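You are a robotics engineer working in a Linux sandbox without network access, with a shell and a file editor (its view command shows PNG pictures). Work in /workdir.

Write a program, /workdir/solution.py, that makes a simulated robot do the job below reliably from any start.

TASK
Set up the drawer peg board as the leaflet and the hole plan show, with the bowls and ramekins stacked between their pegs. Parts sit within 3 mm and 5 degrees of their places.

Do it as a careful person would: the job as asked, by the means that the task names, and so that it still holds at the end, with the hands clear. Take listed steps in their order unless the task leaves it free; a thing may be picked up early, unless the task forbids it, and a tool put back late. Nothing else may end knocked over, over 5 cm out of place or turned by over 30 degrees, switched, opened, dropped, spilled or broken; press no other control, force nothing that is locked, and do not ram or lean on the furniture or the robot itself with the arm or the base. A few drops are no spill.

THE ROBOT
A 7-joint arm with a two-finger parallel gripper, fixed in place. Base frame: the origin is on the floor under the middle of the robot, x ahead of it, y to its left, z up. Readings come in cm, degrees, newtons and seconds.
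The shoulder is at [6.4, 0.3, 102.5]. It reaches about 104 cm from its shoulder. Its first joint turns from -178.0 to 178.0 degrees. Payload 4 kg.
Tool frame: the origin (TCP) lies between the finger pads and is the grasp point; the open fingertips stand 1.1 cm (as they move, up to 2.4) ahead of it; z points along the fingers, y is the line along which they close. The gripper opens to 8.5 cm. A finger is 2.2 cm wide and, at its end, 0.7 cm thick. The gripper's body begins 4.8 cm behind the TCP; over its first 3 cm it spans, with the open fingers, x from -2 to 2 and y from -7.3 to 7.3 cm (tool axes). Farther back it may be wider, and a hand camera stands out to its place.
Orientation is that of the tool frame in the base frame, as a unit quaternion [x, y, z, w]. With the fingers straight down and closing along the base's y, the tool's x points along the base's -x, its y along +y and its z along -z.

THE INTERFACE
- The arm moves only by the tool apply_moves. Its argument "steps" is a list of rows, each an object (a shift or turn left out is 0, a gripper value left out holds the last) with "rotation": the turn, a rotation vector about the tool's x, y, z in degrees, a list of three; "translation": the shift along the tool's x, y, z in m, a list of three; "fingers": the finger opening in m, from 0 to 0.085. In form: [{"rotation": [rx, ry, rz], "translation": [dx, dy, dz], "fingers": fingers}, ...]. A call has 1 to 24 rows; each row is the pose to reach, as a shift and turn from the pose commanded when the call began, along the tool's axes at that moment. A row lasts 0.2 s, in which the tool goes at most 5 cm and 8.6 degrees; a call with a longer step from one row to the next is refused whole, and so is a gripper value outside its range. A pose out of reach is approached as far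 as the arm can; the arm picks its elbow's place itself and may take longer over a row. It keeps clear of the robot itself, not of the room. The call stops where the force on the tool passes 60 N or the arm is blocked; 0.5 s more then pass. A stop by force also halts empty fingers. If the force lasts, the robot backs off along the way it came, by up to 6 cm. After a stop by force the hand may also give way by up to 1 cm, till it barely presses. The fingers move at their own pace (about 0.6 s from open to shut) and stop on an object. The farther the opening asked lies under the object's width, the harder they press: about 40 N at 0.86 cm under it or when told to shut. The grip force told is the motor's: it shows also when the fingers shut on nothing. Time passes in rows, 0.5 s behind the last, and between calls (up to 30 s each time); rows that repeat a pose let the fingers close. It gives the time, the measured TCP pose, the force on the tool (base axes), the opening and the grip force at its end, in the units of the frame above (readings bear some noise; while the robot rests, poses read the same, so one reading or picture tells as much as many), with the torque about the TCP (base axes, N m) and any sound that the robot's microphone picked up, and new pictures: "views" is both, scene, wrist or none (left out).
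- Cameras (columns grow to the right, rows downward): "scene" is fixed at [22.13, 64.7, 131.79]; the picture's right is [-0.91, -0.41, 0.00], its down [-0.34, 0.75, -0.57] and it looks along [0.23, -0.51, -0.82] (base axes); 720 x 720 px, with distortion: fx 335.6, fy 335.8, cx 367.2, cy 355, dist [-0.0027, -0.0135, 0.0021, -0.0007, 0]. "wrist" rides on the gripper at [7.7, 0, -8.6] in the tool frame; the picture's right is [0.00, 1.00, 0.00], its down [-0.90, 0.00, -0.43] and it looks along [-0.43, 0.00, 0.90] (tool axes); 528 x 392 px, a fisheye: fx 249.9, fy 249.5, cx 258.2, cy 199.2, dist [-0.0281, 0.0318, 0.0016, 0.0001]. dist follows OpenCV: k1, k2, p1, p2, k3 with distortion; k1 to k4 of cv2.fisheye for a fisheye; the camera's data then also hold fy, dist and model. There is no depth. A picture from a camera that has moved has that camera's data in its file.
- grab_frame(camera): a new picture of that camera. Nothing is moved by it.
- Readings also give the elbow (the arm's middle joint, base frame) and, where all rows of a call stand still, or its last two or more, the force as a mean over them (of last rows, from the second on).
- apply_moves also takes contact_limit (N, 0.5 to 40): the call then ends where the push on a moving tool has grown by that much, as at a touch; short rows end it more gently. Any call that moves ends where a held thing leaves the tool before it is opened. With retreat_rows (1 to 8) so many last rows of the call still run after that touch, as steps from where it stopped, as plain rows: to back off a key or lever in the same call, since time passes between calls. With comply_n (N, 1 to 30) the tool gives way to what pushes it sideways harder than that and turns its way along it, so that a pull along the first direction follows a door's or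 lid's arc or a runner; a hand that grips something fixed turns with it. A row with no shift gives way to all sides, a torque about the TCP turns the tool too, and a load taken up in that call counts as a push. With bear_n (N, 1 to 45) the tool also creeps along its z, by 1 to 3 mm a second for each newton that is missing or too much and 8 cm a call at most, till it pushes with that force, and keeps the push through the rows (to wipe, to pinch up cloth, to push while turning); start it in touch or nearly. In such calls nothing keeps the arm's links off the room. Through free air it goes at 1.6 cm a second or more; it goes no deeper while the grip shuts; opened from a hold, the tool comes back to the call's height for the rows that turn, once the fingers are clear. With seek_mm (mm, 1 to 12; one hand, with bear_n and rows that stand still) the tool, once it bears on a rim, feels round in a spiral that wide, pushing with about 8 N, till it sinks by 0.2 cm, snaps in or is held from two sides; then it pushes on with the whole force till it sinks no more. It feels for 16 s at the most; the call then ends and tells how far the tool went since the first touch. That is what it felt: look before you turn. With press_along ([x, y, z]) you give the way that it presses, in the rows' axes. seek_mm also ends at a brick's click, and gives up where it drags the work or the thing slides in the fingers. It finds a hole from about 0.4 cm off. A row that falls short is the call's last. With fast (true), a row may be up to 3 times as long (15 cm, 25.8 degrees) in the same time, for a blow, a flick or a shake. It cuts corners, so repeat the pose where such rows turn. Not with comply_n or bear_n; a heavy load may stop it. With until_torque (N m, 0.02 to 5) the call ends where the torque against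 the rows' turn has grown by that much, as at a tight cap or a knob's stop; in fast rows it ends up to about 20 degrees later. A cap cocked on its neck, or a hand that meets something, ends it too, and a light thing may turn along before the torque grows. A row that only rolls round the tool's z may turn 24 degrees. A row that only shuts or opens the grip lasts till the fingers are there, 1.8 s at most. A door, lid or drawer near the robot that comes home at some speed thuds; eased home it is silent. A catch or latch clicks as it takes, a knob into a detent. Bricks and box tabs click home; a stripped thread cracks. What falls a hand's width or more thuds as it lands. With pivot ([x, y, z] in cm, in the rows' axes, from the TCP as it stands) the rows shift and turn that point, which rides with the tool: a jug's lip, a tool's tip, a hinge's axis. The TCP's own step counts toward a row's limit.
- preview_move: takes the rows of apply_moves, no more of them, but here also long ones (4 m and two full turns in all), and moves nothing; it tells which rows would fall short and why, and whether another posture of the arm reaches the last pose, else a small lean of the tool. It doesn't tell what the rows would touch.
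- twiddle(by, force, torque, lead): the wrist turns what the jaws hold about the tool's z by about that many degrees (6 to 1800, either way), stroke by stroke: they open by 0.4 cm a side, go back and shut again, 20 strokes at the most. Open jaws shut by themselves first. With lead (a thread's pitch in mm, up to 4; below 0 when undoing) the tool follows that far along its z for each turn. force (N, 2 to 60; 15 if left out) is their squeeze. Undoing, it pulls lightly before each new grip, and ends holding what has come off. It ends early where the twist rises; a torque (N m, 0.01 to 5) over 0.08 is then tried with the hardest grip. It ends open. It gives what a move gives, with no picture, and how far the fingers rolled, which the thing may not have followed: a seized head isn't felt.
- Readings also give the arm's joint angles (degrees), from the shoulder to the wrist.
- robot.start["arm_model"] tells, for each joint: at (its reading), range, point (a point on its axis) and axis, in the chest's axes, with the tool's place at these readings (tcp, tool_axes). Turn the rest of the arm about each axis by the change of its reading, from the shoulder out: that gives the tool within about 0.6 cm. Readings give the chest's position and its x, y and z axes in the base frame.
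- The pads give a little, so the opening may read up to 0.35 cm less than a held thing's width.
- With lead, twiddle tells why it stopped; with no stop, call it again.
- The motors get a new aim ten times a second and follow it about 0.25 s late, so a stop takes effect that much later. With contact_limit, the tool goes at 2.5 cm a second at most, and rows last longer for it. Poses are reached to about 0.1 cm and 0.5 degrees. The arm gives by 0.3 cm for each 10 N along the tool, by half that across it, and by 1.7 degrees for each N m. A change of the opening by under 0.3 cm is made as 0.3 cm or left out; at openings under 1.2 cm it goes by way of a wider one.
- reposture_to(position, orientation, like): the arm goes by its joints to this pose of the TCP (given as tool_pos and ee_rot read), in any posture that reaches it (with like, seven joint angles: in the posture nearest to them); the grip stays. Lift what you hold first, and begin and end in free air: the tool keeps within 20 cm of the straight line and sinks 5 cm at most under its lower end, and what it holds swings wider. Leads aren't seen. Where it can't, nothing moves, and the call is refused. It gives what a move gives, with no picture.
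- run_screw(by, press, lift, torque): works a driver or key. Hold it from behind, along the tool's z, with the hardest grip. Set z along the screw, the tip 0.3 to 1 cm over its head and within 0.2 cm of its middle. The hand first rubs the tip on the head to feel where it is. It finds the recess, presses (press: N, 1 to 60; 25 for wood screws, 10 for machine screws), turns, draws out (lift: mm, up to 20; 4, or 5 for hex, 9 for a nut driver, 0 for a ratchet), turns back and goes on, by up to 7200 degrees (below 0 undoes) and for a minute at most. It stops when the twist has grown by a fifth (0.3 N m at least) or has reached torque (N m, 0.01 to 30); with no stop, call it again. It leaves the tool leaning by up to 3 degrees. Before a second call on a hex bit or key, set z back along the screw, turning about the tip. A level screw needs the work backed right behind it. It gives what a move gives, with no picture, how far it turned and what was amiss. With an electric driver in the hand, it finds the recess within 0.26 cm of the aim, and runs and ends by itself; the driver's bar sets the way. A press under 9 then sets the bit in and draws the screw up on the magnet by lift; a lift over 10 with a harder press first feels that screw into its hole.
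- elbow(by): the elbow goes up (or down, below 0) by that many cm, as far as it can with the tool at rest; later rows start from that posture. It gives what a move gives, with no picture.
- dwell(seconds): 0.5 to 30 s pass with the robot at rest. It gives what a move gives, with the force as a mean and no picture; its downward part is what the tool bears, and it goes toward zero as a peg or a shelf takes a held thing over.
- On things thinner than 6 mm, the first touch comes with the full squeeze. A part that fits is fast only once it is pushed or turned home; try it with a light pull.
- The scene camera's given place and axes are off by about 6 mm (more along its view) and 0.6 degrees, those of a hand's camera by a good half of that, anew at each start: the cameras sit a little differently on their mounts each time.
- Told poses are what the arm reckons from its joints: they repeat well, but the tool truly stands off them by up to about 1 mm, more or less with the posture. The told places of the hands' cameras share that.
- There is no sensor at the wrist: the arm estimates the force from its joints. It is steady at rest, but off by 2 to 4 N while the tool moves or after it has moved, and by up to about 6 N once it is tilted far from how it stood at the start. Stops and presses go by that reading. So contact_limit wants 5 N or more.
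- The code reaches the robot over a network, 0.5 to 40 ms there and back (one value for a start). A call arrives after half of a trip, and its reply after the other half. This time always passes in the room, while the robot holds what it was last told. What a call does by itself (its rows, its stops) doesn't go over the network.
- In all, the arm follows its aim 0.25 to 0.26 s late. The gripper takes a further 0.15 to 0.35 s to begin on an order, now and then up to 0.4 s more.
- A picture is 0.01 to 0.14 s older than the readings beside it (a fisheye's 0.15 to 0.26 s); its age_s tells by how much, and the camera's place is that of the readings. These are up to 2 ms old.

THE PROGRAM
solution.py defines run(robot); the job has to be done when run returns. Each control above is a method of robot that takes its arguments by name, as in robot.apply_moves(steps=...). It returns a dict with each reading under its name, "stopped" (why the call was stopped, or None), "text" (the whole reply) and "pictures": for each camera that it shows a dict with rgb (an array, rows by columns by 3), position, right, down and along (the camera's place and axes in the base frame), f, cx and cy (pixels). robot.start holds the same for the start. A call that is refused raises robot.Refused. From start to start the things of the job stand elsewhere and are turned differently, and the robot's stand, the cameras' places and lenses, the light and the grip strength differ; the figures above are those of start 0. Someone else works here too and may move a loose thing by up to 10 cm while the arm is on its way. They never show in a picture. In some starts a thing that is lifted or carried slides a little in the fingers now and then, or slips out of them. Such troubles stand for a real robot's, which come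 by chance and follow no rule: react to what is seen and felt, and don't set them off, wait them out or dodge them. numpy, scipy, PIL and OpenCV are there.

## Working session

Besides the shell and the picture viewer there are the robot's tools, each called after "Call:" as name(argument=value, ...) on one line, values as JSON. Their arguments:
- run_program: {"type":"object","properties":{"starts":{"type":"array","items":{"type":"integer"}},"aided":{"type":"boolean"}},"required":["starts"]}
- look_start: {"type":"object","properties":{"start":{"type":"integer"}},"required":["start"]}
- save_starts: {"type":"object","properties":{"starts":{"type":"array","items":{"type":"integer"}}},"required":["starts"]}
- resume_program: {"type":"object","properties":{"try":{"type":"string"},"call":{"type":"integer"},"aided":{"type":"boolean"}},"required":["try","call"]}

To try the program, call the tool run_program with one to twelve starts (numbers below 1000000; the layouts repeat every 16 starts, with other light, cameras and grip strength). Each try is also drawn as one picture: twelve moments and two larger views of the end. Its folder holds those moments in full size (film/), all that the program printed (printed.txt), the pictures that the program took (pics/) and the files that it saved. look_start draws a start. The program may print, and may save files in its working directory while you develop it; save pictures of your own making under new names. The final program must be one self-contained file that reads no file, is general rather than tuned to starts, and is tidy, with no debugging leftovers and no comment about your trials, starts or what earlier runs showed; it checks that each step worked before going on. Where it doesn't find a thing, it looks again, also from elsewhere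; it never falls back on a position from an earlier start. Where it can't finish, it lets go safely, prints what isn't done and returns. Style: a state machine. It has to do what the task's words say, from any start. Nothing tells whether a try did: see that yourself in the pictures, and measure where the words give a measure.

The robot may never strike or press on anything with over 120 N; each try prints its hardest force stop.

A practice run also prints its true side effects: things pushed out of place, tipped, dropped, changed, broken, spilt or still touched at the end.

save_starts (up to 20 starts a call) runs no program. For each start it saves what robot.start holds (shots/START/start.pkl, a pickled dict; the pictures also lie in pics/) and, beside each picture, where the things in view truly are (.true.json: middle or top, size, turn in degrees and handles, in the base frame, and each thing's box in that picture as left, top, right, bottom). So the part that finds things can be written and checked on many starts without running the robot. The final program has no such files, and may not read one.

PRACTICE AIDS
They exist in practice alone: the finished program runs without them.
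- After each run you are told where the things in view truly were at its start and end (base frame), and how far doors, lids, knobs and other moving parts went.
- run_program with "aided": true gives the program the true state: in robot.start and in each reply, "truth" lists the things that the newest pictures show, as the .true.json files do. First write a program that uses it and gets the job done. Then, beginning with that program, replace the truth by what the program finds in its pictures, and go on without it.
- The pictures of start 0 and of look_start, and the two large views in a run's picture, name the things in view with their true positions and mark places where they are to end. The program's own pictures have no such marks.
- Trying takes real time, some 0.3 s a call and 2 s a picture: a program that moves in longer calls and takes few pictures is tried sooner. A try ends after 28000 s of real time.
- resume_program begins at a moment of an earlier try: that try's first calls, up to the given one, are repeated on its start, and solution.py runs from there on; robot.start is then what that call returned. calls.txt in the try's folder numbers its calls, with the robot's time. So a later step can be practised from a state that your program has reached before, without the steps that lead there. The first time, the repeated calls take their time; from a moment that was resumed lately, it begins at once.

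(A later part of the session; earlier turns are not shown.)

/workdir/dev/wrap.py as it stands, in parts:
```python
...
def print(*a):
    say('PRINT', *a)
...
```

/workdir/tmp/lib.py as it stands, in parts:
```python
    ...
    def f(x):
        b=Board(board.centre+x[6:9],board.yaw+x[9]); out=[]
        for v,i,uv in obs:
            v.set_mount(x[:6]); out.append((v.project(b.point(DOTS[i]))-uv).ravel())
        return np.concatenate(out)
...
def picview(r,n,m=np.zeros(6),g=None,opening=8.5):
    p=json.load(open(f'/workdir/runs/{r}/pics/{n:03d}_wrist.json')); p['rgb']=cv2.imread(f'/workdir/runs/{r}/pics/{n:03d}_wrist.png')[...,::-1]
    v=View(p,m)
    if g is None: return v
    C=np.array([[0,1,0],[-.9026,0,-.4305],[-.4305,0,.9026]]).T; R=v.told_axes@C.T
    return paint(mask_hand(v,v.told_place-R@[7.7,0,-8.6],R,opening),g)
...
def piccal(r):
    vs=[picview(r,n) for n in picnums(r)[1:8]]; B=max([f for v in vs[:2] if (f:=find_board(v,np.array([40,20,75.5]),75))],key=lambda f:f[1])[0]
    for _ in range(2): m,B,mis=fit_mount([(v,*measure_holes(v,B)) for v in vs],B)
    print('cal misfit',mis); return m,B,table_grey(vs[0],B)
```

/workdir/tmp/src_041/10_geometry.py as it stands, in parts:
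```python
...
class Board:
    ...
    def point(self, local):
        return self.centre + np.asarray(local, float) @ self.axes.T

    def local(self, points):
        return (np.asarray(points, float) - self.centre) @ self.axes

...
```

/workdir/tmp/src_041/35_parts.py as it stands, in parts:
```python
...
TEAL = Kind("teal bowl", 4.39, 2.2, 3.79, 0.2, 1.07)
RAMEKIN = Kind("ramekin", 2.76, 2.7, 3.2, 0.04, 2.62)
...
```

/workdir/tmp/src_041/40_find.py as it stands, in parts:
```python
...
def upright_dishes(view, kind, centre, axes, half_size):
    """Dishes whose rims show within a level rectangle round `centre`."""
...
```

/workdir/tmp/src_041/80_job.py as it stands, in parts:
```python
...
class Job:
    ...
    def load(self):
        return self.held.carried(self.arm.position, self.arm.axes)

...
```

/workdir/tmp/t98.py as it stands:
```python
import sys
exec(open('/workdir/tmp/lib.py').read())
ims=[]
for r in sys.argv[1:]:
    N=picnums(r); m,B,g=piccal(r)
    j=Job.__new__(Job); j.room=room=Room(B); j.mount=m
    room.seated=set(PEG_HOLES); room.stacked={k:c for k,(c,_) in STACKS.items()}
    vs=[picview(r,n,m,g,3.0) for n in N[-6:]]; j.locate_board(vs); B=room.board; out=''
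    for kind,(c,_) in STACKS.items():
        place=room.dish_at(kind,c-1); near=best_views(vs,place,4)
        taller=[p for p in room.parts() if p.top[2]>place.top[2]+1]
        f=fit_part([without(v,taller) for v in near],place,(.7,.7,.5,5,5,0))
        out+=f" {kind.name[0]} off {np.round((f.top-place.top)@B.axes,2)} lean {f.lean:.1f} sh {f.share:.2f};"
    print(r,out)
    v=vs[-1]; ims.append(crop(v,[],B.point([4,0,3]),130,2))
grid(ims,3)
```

View /workdir/tmp/z1.png

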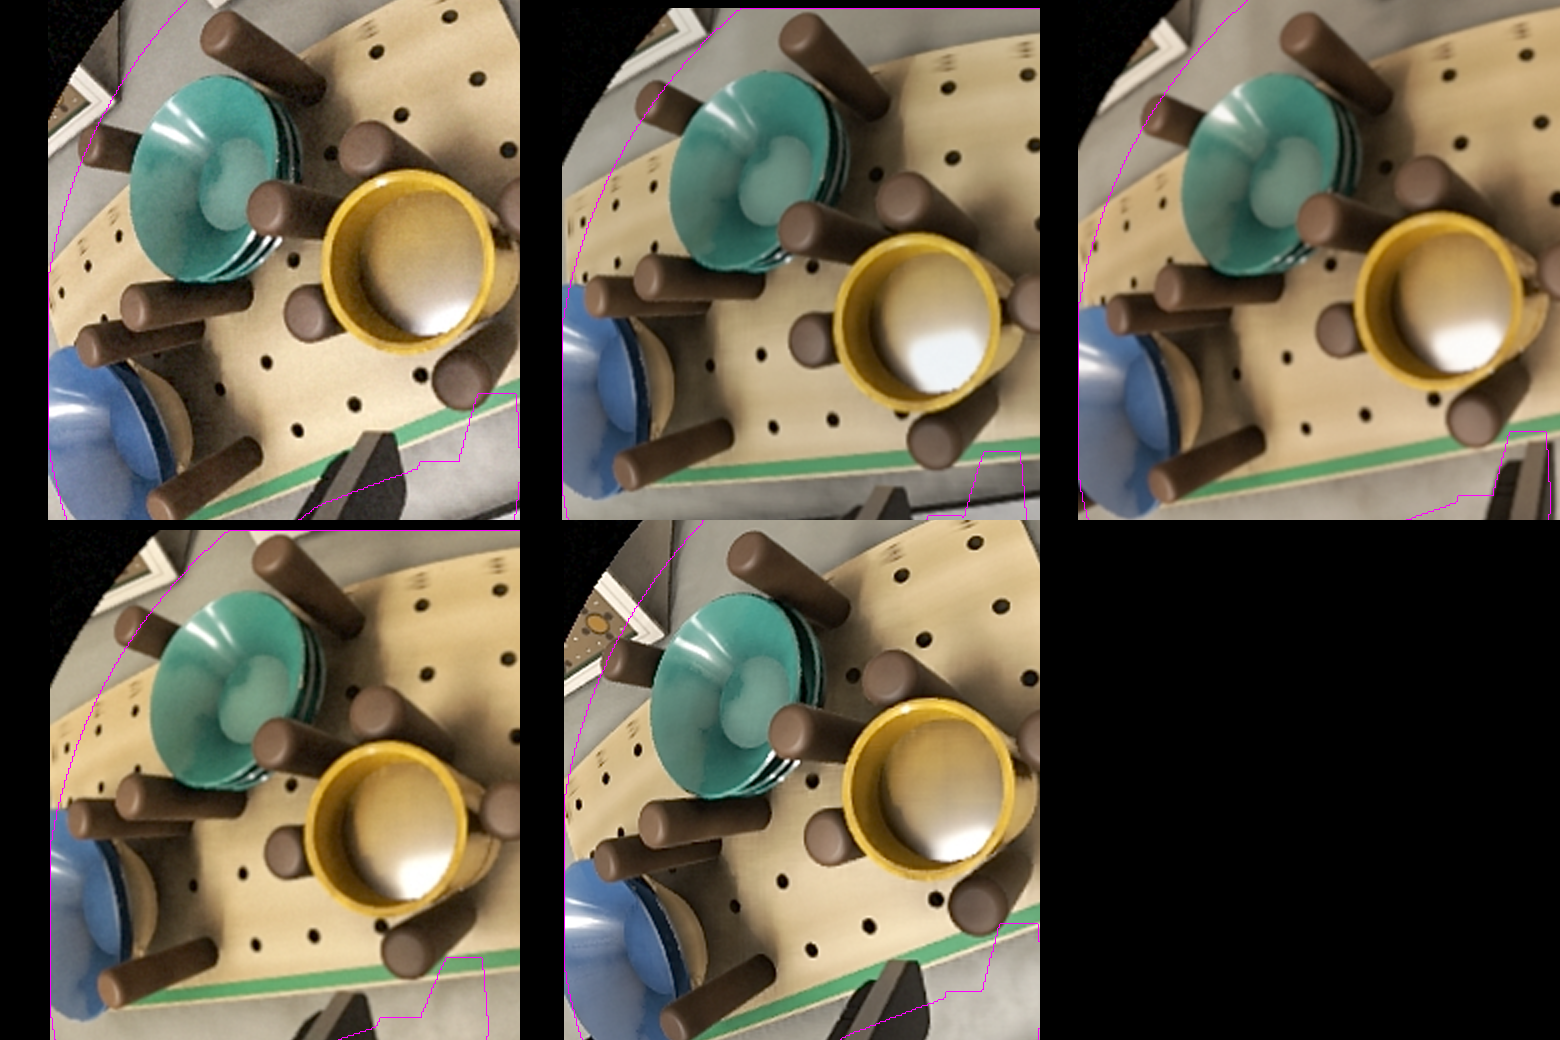

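View /workdir/tmp/z.png

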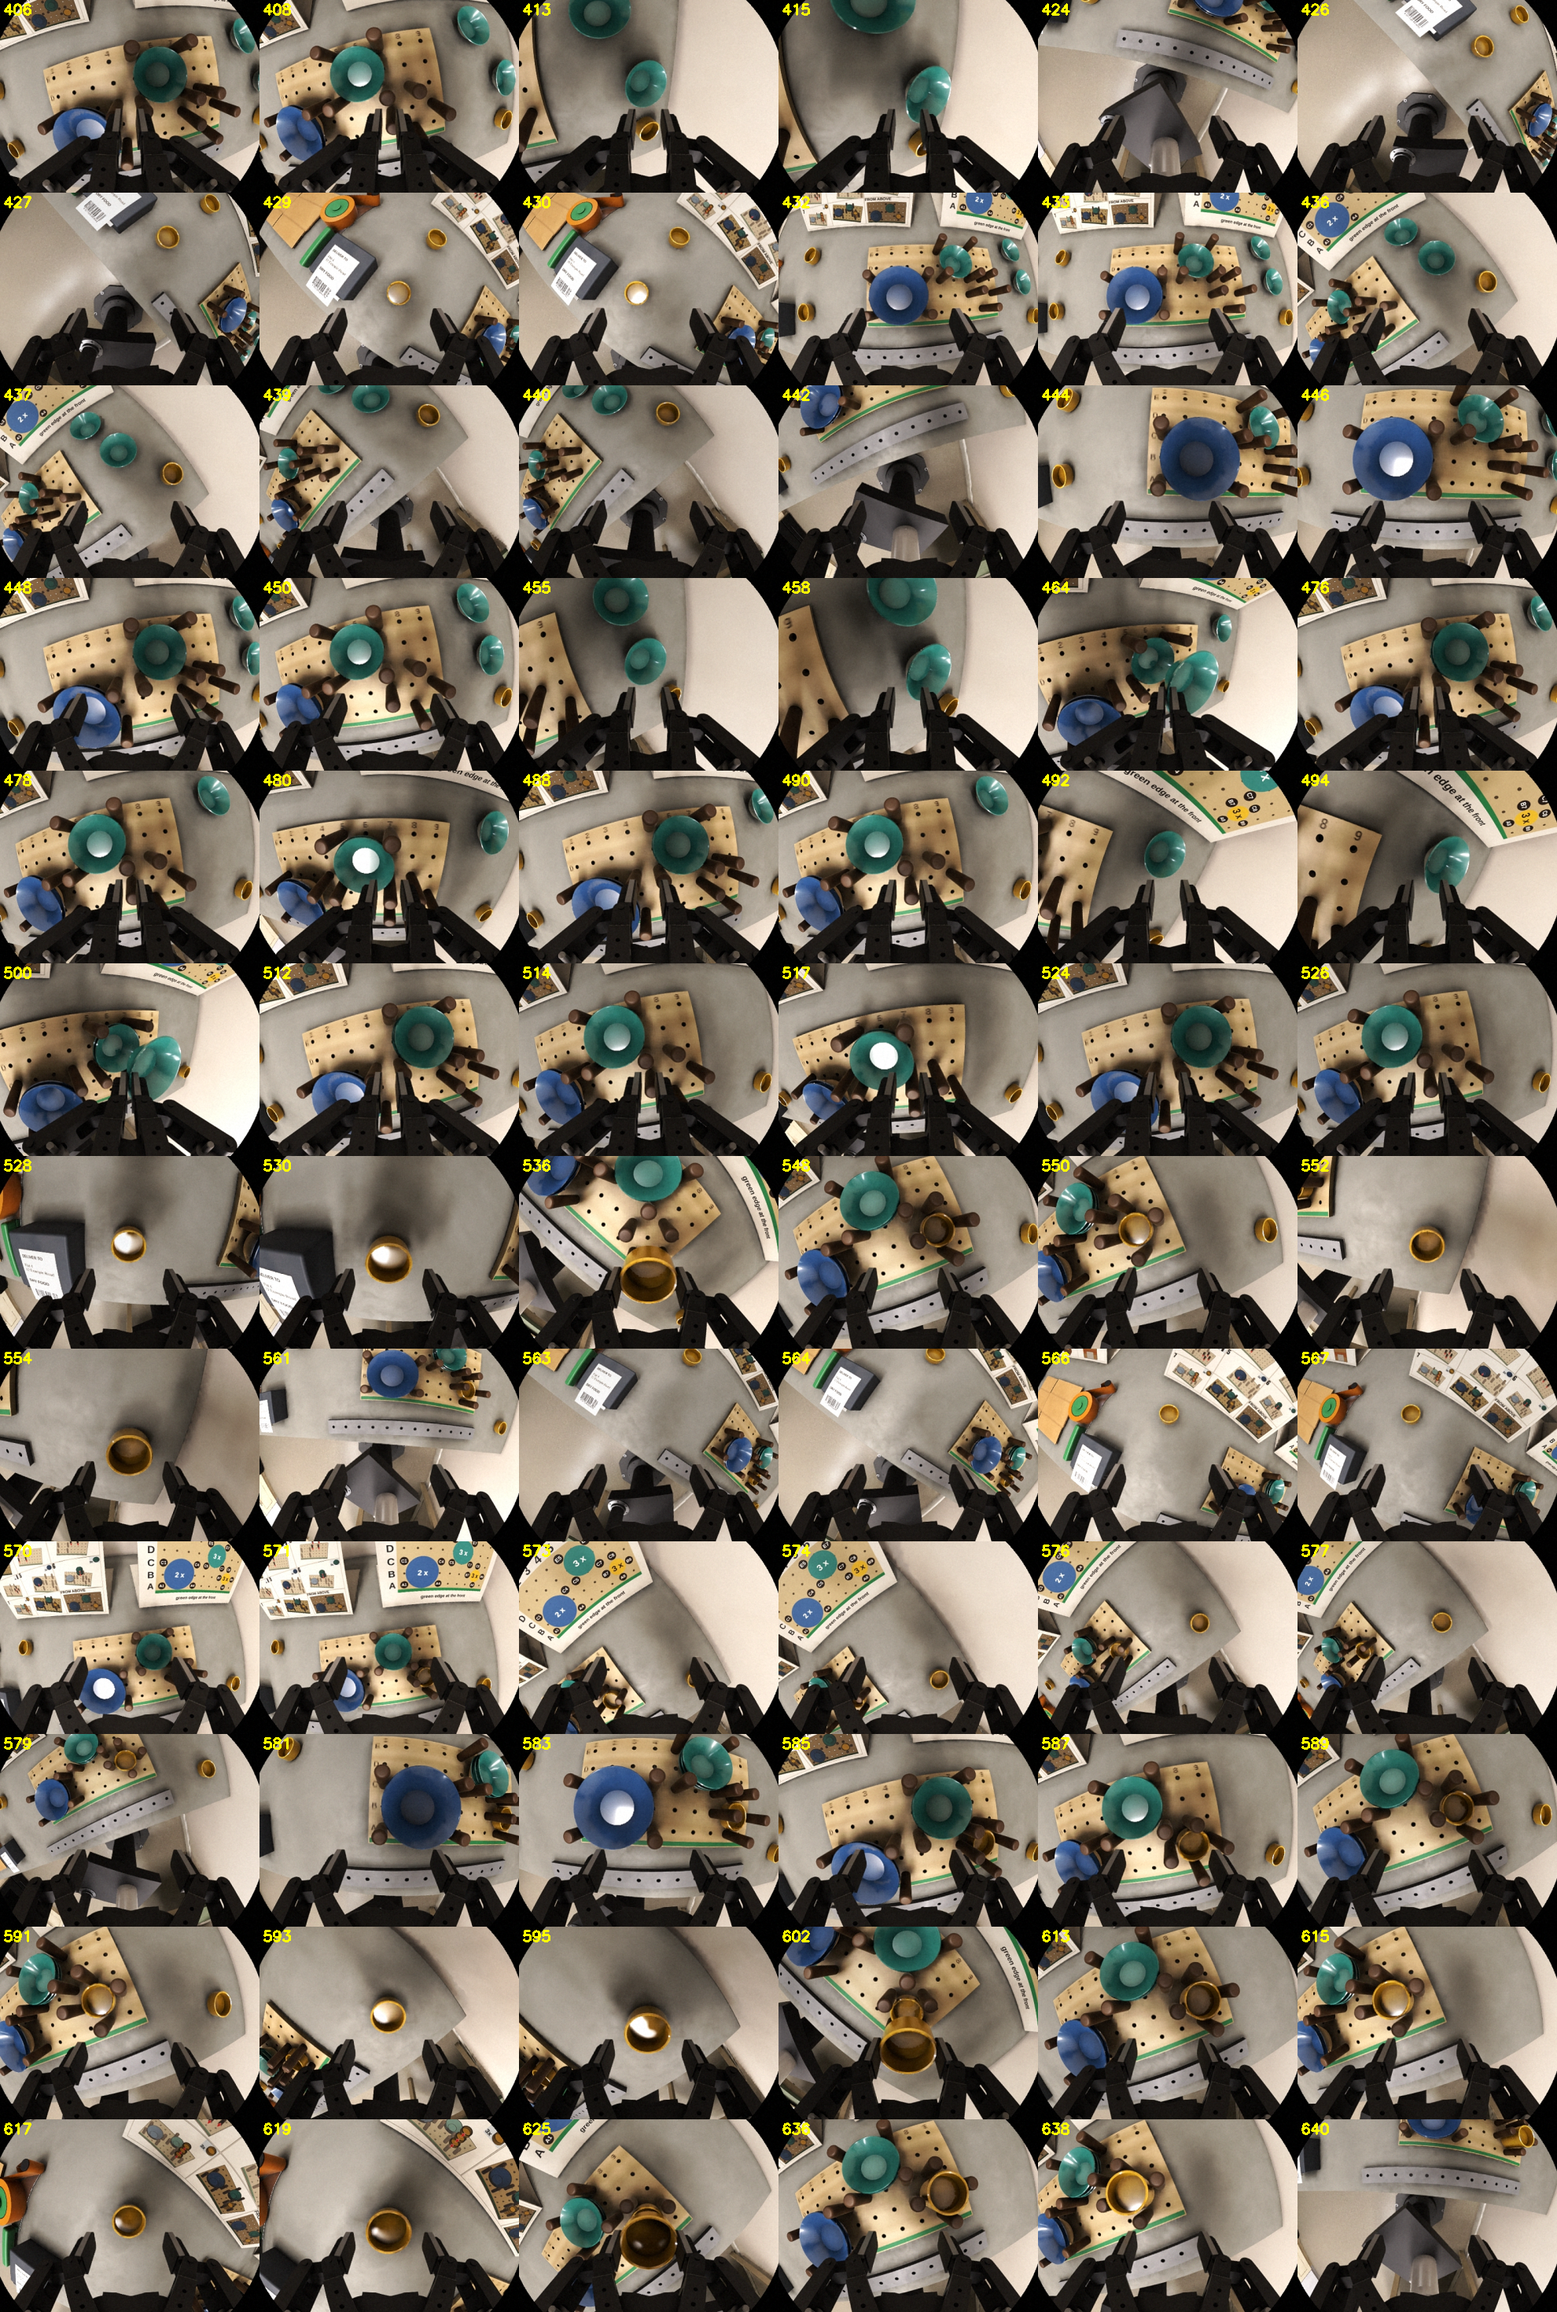

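```bash
cd /workdir; cat > tmp/t131.py <<'E'
exec(open('/workdir/tmp/lib.py').read())
r='041_start402'; m,B,g=piccal(r)
for kind,ns,op in ((TEAL,(413,415,436,455),2.6),(RAMEKIN,(552,554,576,593),7)):
    for n in ns:
        v=picview(r,n,m,g,op); c=B.point([38,-6,kind.height-1.5])
        print(kind.name,n,[(np.round(B.local(d.top)[:2],1).tolist(),round(d.share,2)) for d in upright_dishes(v,kind,c,B.axes,(14,20)) if d.share>0.5])
E
python3 tmp/t131.py; for r in runs/041_start*; do echo $r $(ls $r/pics | grep -c wrist.png); done
```

```text
cal misfit 0.17954407462034397
teal bowl 413 [([36.5, -1.9], 1.0), ([28.4, 10.2], 1.0), ([28.4, 10.2], 1.0)]
teal bowl 415 [([36.5, -2.0], 0.92), ([28.4, 10.2], 0.98)]
teal bowl 436 [([31.1, -1.3], 1.0), ([28.4, 10.2], 0.97)]
teal bowl 455 [([31.0, -1.3], 1.0), ([28.3, 10.2], 1.0)]
ramekin 552 [([38.3, -13.7], 1.0)]
ramekin 554 [([38.3, -13.6], 1.0)]
ramekin 576 [([35.0, -13.2], 1.0)]
ramekin 593 [([35.0, -13.3], 1.0)]
runs/041_start402 186
runs/041_start421 134
runs/041_start425 136
runs/041_start426 136
runs/041_start429 146
```

Call:
run_program(starts=[416,422,423,430,431])

```text
start 416: the program ran to its end; ended at 1075 s after 598 calls; force stops 0; side effects: none; picture: runs/042_start416/film.png
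truly, at the start (base frame, cm): drawer peg board middle [51.8, 38.1, 74.7], turned -58.0 degrees; drawer peg middle [17.5, 41.8, 78.9], turned -46.0 degrees; drawer peg middle [20.4, 38.8, 78.9], turned -46.0 degrees; drawer peg middle [23.3, 35.8, 78.9], turned -46.0 degrees; drawer peg middle [26.2, 32.8, 78.9], turned -46.0 degrees; drawer peg middle [29.1, 29.8, 78.9], turned -46.0 degrees; drawer peg middle [32.1, 26.7, 78.9], turned -46.0 degrees; drawer peg middle [35.0, 23.7, 78.9], turned -46.0 degrees; drawer peg middle [37.9, 20.7, 78.9], turned -46.0 degrees; drawer peg middle [40.8, 17.7, 78.9], turned -46.0 degrees; drawer peg middle [43.7, 14.7, 78.9], turned -46.0 degrees; drawer peg middle [46.7, 11.6, 78.9], turned -46.0 degrees; drawer peg middle [49.6, 8.6, 78.9], turned -46.0 degrees; blue dessert bowl middle [25.5, 51.4, 76.6], turned -45.0 degrees; blue dessert bowl middle [35.2, 61.2, 76.6], turned -46.0 degrees; teal dip bowl middle [64.0, 12.4, 76.0], turned -45.0 degrees
truly, at the end (base frame, cm): drawer peg board middle [51.8, 38.1, 74.7], turned -58.0 degrees; drawer peg middle [58.4, 28.0, 79.0], turned -165.0 degrees; drawer peg middle [57.1, 22.5, 79.0], turned -121.0 degrees; drawer peg middle [36.8, 47.6, 79.0], turned -79.0 degrees; drawer peg middle [43.6, 51.8, 79.0], turned -91.0 degrees; drawer peg middle [52.9, 29.3, 79.0], turned -67.0 degrees; drawer peg middle [43.2, 37.4, 79.0], turned 17.0 degrees; drawer peg middle [49.9, 41.6, 79.0], turned 20.0 degrees; drawer peg middle [52.1, 38.2, 79.0], turned 85.0 degrees; drawer peg middle [56.3, 31.4, 79.0], turned -49.0 degrees; drawer peg middle [58.9, 42.4, 79.0], turned 9.0 degrees; drawer peg middle [63.1, 35.6, 79.0], turned -1.0 degrees; drawer peg middle [51.5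, 23.8, 79.0], turned -24.0 degrees; blue dessert bowl middle [43.4, 44.6, 78.1], turned -53.0 degrees; blue dessert bowl middle [43.3, 44.6, 79.2], turned -79.0 degrees; teal dip bowl middle [57.6, 37.0, 77.5], turned 109.0 degrees
The peg board is set up.

start 422: the program ran to its end; ended at 1209 s after 676 calls; force stops 0; side effects: none; picture: runs/042_start422/film.png
truly, at the start (base frame, cm): drawer peg board middle [54.1, 5.3, 74.7], turned -92.0 degrees; drawer peg middle [36.0, 28.6, 78.9], turned -90.0 degrees; drawer peg middle [36.0, 24.4, 78.9], turned -90.0 degrees; drawer peg middle [36.0, 20.2, 78.9], turned -90.0 degrees; drawer peg middle [36.0, 16.0, 78.9], turned -90.0 degrees; drawer peg middle [36.1, 11.8, 78.9], turned -90.0 degrees; drawer peg middle [36.1, 7.6, 78.9], turned -90.0 degrees; drawer peg middle [36.1, 3.4, 78.9], turned -90.0 degrees; drawer peg middle [36.2, -0.8, 78.9], turned -90.0 degrees; drawer peg middle [36.2, -5.0, 78.9], turned -90.0 degrees; drawer peg middle [36.2, -9.2, 78.9], turned -90.0 degrees; drawer peg middle [36.3, -13.4, 78.9], turned -90.0 degrees; drawer peg middle [36.3, -17.6, 78.9], turned -90.0 degrees; blue dessert bowl middle [49.1, 32.5, 76.6], turned -92.0 degrees; blue dessert bowl middle [64.5, 33.5, 76.6], turned -90.0 degrees; teal dip bowl middle [49.6, -20.6, 76.0], turned -107.0 degrees
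truly, at the end (base frame, cm): drawer peg board middle [54.1, 5.3, 74.7], turned -92.0 degrees; drawer peg middle [49.9, -10.6, 79.0], turned -150.0 degrees; drawer peg middle [54.9, 21.3, 79.0], turned -129.0 degrees; drawer peg middle [46.9, 21.6, 79.0], turned -126.0 degrees; drawer peg middle [62.4, 5.1, 79.0], turned -90.0 degrees; drawer peg middle [54.5, 9.3, 79.0], turned -128.0 degrees; drawer peg middle [46.5, 9.5, 79.0], turned -151.0 degrees; drawer peg middle [54.4, 5.4, 79.0], turned -99.0 degrees; drawer peg middle [54.1, -2.7, 79.0], turned -91.0 degrees; drawer peg middle [54.1, -6.6, 79.0], turned -143.0 degrees; drawer peg middle [62.1, -2.9, 79.0], turned -25.0 degrees; drawer peg middle [46.0, -6.4, 79.0], turned -39.0 degrees; drawer peg middle [50.1, -2.5, 79.0], turned -62.0 degrees; blue dessert bowl middle [50.7, 15.3, 78.1], turned -101.0 degrees; blue dessert bowl middle [50.7, 15.4, 79.2], turned 178.0 degrees; teal dip bowl middle [58.1, 1.2, 77.5], turned 110.0 degrees
The peg board is set up.

start 423: the program ran to its end; ended at 859 s after 475 calls; force stops 0; side effects: none; picture: runs/042_start423/film.png
truly, at the start (base frame, cm): drawer peg board middle [45.3, 52.5, 74.7], turned -46.0 degrees; drawer peg middle [8.5, 58.3, 78.9], turned -43.0 degrees; drawer peg middle [11.6, 55.4, 78.9], turned -43.0 degrees; drawer peg middle [14.7, 52.6, 78.9], turned -43.0 degrees; drawer peg middle [17.7, 49.7, 78.9], turned -43.0 degrees; drawer peg middle [20.8, 46.9, 78.9], turned -43.0 degrees; drawer peg middle [23.9, 44.0, 78.9], turned -43.0 degrees; drawer peg middle [27.0, 41.1, 78.9], turned -43.0 degrees; drawer peg middle [30.1, 38.3, 78.9], turned -43.0 degrees; drawer peg middle [33.1, 35.4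, 78.9], turned -43.0 degrees; drawer peg middle [36.2, 32.6, 78.9], turned -43.0 degrees; drawer peg middle [39.3, 29.7, 78.9], turned -43.0 degrees; drawer peg middle [42.4, 26.9, 78.9], turned -43.0 degrees; blue dessert bowl middle [19.3, 66.0, 76.6], turned -47.0 degrees; blue dessert bowl middle [30.1, 76.2, 76.6], turned -51.0 degrees; teal dip bowl middle [50.3, 20.7, 76.0], turned -54.0 degrees
truly, at the end (base frame, cm): drawer peg board middle [45.3, 52.5, 74.7], turned -46.0 degrees; drawer peg middle [53.8, 44.0, 79.0], turned -27.0 degrees; drawer peg middle [53.8, 38.4, 79.0], turned -114.0 degrees; drawer peg middle [48.2, 44.2, 79.0], turned -110.0 degrees; drawer peg middle [28.7, 58.6, 79.0], turned -77.0 degrees; drawer peg middle [34.5, 64.2, 79.0], turned -117.0 degrees; drawer peg middle [51.3, 58.2, 79.0], turned -52.0 degrees; drawer peg middle [37.0, 50.0, 79.0], turned -107.0 degrees; drawer peg middle [42.8, 55.5, 79.0], turned -102.0 degrees; drawer peg middle [45.5, 52.7, 79.0], turned -52.0 degrees; drawer peg middle [51.1, 46.9, 79.0], turned 13.0 degrees; drawer peg middle [56.8, 52.5, 79.0], turned 18.0 degrees; drawer peg middle [48.1, 38.5, 79.0], turned -36.0 degrees; blue dessert bowl middle [35.7, 57.1, 78.1], turned -23.0 degrees; blue dessert bowl middle [35.8, 57.2, 79.2], turned -109.0 degrees; teal dip bowl middle [51.3, 52.6, 77.5], turned 24.0 degrees
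The peg board is set up.

start 430: the program ran to its end; ended at 894 s after 510 calls; force stops 0; side effects: none; picture: runs/042_start430/film.png
truly, at the start (base frame, cm): drawer peg board middle [41.4, 44.0, 74.7], turned -45.0 degrees; drawer peg middle [17.4, 41.9, 78.9], turned -43.0 degrees; drawer peg middle [20.5, 39.0, 78.9], turned -43.0 degrees; drawer peg middle [23.6, 36.2, 78.9], turned -43.0 degrees; drawer peg middle [26.7, 33.3, 78.9], turned -43.0 degrees; drawer peg middle [29.8, 30.4, 78.9], turned -43.0 degrees; drawer peg middle [32.8, 27.6, 78.9], turned -43.0 degrees; drawer peg middle [35.9, 24.7, 78.9], turned -43.0 degrees; drawer peg middle [39.0, 21.9, 78.9], turned -43.0 degrees; drawer peg middle [42.1, 19.0, 78.9], turned -43.0 degrees; drawer peg middle [45.2, 16.2, 78.9], turned -43.0 degrees; drawer peg middle [48.2, 13.3, 78.9], turned -43.0 degrees; drawer peg middle [51.3, 10.4, 78.9], turned -43.0 degrees; blue dessert bowl middle [17.6, 57.5, 76.6], turned -45.0 degrees; blue dessert bowl middle [28.9, 68.3, 76.6], turned -45.0 degrees; teal dip bowl middle [55.8, 21.3, 76.0], turned -44.0 degrees
truly, at the end (base frame, cm): drawer peg board middle [41.4, 44.0, 74.7], turned -45.0 degrees; drawer peg middle [24.6, 49.8, 79.0], turned -73.0 degrees; drawer peg middle [30.2, 55.4, 79.0], turned -83.0 degrees; drawer peg middle [38.7, 47.0, 79.0], turned -47.0 degrees; drawer peg middle [33.1, 41.3, 79.0], turned -101.0 degrees; drawer peg middle [41.6, 44.2, 79.0], turned -50.0 degrees; drawer peg middle [47.2, 49.9, 79.0], turned -14.0 degrees; drawer peg middle [47.3, 38.6, 79.0], turned 22.0 degrees; drawer peg middle [52.9, 44.3, 79.0], turned -2.0 degrees; drawer peg middle [44.5, 30.1, 79.0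], turned 4.0 degrees; drawer peg middle [44.4, 35.7, 79.0], turned 9.0 degrees; drawer peg middle [50.2, 30.2, 79.0], turned 2.0 degrees; drawer peg middle [50.1, 35.8, 79.0], turned -71.0 degrees; blue dessert bowl middle [31.7, 48.5, 78.1], turned -64.0 degrees; blue dessert bowl middle [31.7, 48.3, 79.2], turned -131.0 degrees; teal dip bowl middle [47.2, 44.3, 77.5], turned 113.0 degrees
The peg board is set up.

start 431: the program ran to its end; ended at 1095 s after 589 calls; force stops 0; side effects: none; picture: runs/042_start431/film.png
truly, at the start (base frame, cm): drawer peg board middle [53.5, 45.1, 74.7], turned -48.0 degrees; drawer peg middle [25.8, 45.7, 78.9], turned -49.0 degrees; drawer peg middle [28.6, 42.5, 78.9], turned -49.0 degrees; drawer peg middle [31.3, 39.3, 78.9], turned -49.0 degrees; drawer peg middle [34.1, 36.1, 78.9], turned -49.0 degrees; drawer peg middle [36.8, 33.0, 78.9], turned -49.0 degrees; drawer peg middle [39.5, 29.8, 78.9], turned -49.0 degrees; drawer peg middle [42.3, 26.6, 78.9], turned -49.0 degrees; drawer peg middle [45.0, 23.4, 78.9], turned -49.0 degrees; drawer peg middle [47.8, 20.2, 78.9], turned -49.0 degrees; drawer peg middle [50.5, 17.1, 78.9], turned -49.0 degrees; drawer peg middle [53.3, 13.9, 78.9], turned -49.0 degrees; drawer peg middle [56.0, 10.7, 78.9], turned -49.0 degrees; blue dessert bowl middle [25.5, 58.7, 76.6], turned -45.0 degrees; blue dessert bowl middle [38.5, 69.5, 76.6], turned -53.0 degrees; teal dip bowl middle [66.4, 20.6, 76.0], turned -42.0 degrees
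truly, at the end (base frame, cm): drawer peg board middle [53.5, 45.1, 74.7], turned -48.0 degrees; drawer peg middle [43.0, 57.1, 79.0], turned -59.0 degrees; drawer peg middle [37.0, 51.7, 79.0], turned -85.0 degrees; drawer peg middle [59.6, 50.6, 79.0], turned -61.0 degrees; drawer peg middle [51.0, 48.2, 79.0], turned -119.0 degrees; drawer peg middle [45.1, 42.8, 79.0], turned -114.0 degrees; drawer peg middle [53.7, 45.2, 79.0], turned 71.0 degrees; drawer peg middle [59.1, 39.3, 79.0], turned 17.0 degrees; drawer peg middle [65.1, 44.7, 79.0], turned 43.0 degrees; drawer peg middle [55.9, 31.0, 79.0], turned 12.0 degrees; drawer peg middle [56.1, 36.6, 79.0], turned -13.0 degrees; drawer peg middle [61.5, 30.7, 79.0], turned -8.0 degrees; drawer peg middle [61.8, 36.4, 79.0], turned -79.0 degrees; blue dessert bowl middle [44.0, 50.0, 78.1], turned -30.0 degrees; blue dessert bowl middle [44.1, 50.0, 79.2], turned -96.0 degrees; teal dip bowl middle [59.5, 45.0, 77.5], turned 26.0 degrees
The peg board is set up.
```

```bash
cd /workdir; python3 tmp/t98.py 042_start416 042_start422 042_start423 042_start430 042_start431; for r in runs/042_start*; do echo $r $(ls $r/pics | grep -c wrist.png); done; cat > tmp/t132.py <<'E'
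# where the hand looked: runs of wide-open, high pictures mark surveys
import sys,glob,json,numpy as np
for r in sys.argv[1:]:
    fs=sorted(glob.glob(f'/workdir/runs/{r}/pics/*_wrist.json'),key=lambda f:int(f.split('/')[-1].split('_')[0]))
    z=[(int(f.split('/')[-1].split('_')[0]),json.load(open(f))['position'][2]) for f in fs]
    groups=[];last=-9
    for i,(n,h) in enumerate(z):
        if h>101.5:
            if i-last==1: groups[-1].append(n)
            else: groups.append([n])
            last=i
    print(r,len(fs),[(g[0],g[-1],len(g)) for g in groups if len(g)>=8])
E
python3 tmp/t132.py 042_start416 042_start422 042_start423 042_start430 042_start431 041_start421 041_start425 041_start426 041_start429
```

```text
cal misfit 0.1606124686398857
042_start416  b off [ 0.01 -0.05 -0.04] lean 0.5 sh 1.00; t off [0.04 0.   0.03] lean 1.0 sh 1.00; r off [ 0.04 -0.02 -0.03] lean 0.6 sh 0.85;
cal misfit 0.2252783057051943
042_start422  b off [ 0.01 -0.05  0.  ] lean 0.4 sh 1.00; t off [-0.05 -0.01  0.05] lean 0.8 sh 1.00; r off [-0.04 -0.08  0.02] lean 1.7 sh 0.84;
cal misfit 0.16508964620881564
042_start423  b off [0.06 0.09 0.01] lean 0.5 sh 1.00; t off [-0.    0.03  0.06] lean 0.2 sh 1.00; r off [ 0.06  0.01 -0.01] lean 1.5 sh 0.94;
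cal misfit 0.20449317201474743
042_start430  b off [ 0.12 -0.05  0.03] lean 0.5 sh 0.98; t off [-0.01  0.02  0.05] lean 0.2 sh 1.00; r off [-0.05 -0.06 -0.03] lean 2.0 sh 0.87;
cal misfit 0.20080689693964476
042_start431  b off [-0.02  0.01  0.  ] lean 0.5 sh 1.00; t off [ 0.02 -0.07  0.06] lean 0.7 sh 1.00; r off [-0.1  -0.05 -0.01] lean 1.5 sh 0.76;
runs/042_start416 168
runs/042_start422 212
runs/042_start423 133
runs/042_start430 148
runs/042_start431 176
042_start416 168 [(13, 39, 14), (151, 173, 13), (621, 639, 12)]
042_start422 212 [(14, 40, 14), (248, 266, 12), (514, 532, 12), (585, 602, 12), (622, 640, 12), (700, 718, 12)]
042_start423 133 [(13, 39, 14), (495, 513, 12)]
042_start430 148 [(13, 39, 14), (432, 449, 12), (531, 549, 12)]
042_start431 176 [(13, 39, 14), (187, 209, 13), (408, 426, 12), (613, 631, 12)]
041_start421 134 [(13, 39, 14), (513, 531, 12)]
041_start425 136 [(14, 40, 14), (490, 507, 12)]
041_start426 136 [(13, 39, 14), (529, 547, 12)]
041_start429 146 [(13, 39, 14), (550, 568, 12)]
```

View /workdir/tmp/z.png

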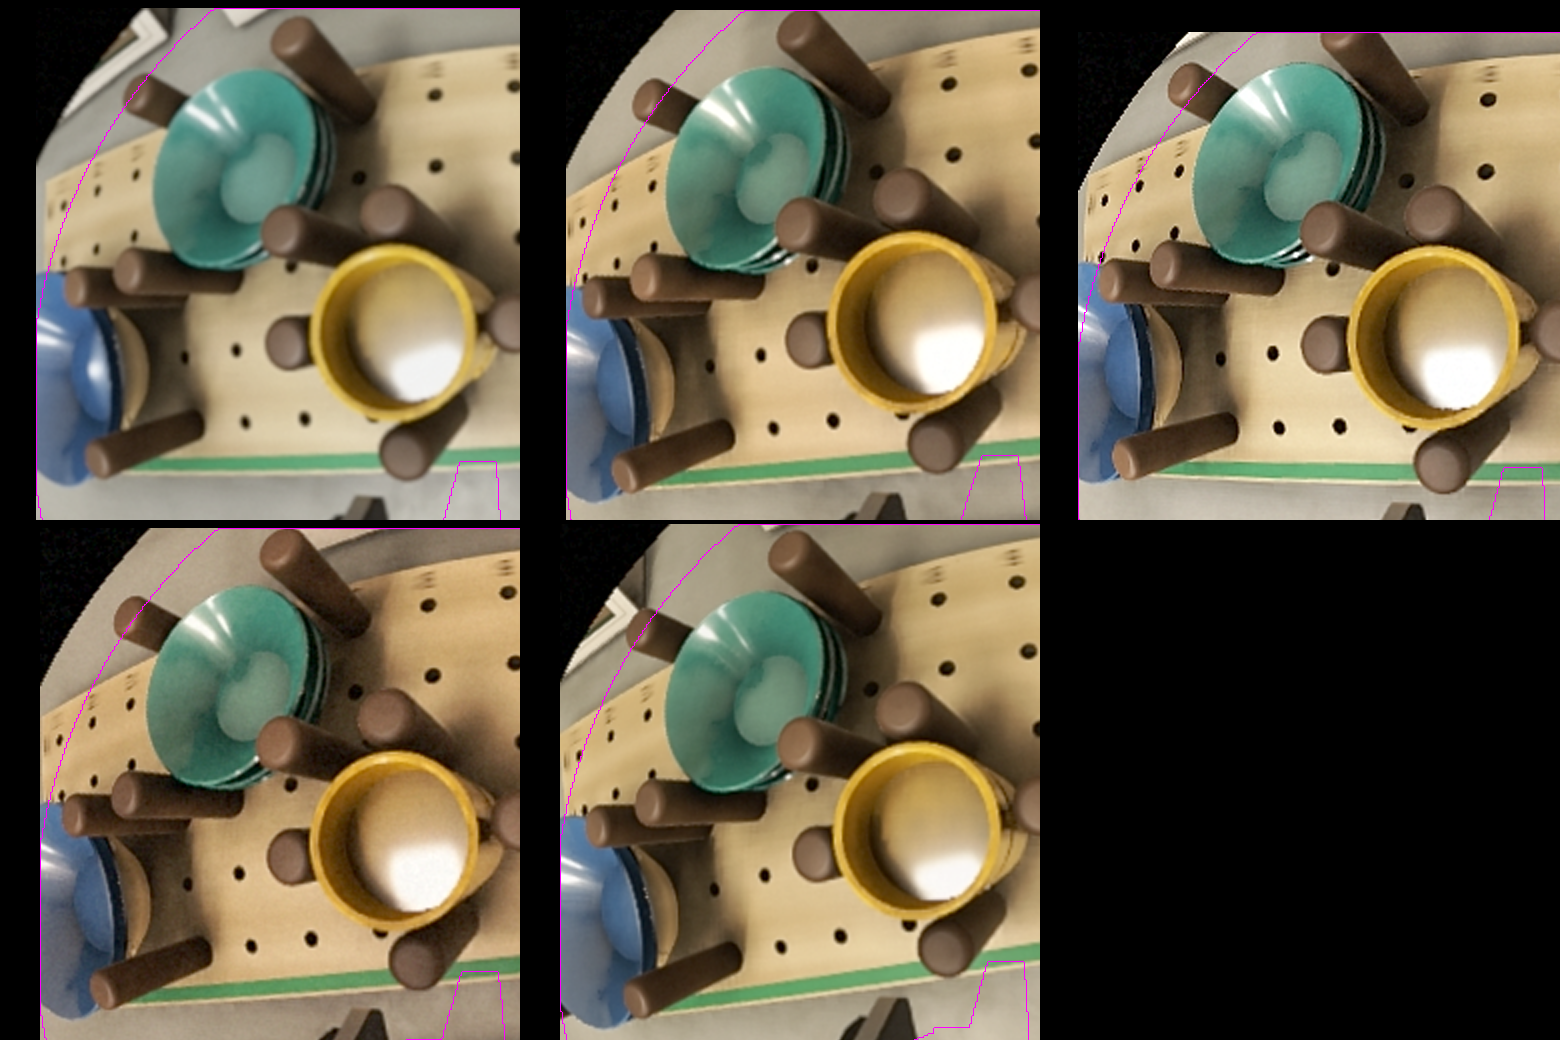

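```bash
cd /workdir && cmp solution.py tmp/final_041.py && echo same && wc -l solution.py && cat tmp/t120.py && ls -d */ && ls tries 2>/dev/null | tail -12
```

```text
same
2164 solution.py
import cv2,glob,numpy as np,sys
r=sys.argv[1]; lo,hi=int(sys.argv[2]),int(sys.argv[3])
ims=[]
for f in sorted(glob.glob(f'/workdir/runs/{r}/pics/*_wrist.png')):
    n=int(f.split('/')[-1].split('_')[0])
    if lo<=n<=hi:
        im=cv2.resize(cv2.imread(f),(330,245),interpolation=cv2.INTER_AREA); cv2.putText(im,str(n),(4,18),0,0.6,(0,255,255),2); ims.append(im)
while len(ims)%6: ims.append(ims[0]*0)
cv2.imwrite('/workdir/tmp/z.png',np.vstack([np.hstack(ims[i:i+6]) for i in range(0,len(ims),6)]))
data/
dev/
old/
pics/
runs/
shots/
src/
start0/
tmp/
```

```bash
cd /workdir && ls runs | tail -12 && cat runs/042_start416/printed.txt | tail -30 && python3 tmp/t120.py 042_start416 125 235 && cp tmp/z.png tmp/z416.png && python3 tmp/t120.py 042_start431 165 265 && cp tmp/z.png tmp/z431.png
```

```text
040_start404
040_start411
041_start402
041_start421
041_start425
041_start426
041_start429
042_start416
042_start422
042_start423
042_start430
042_start431
The peg board is set up.
```

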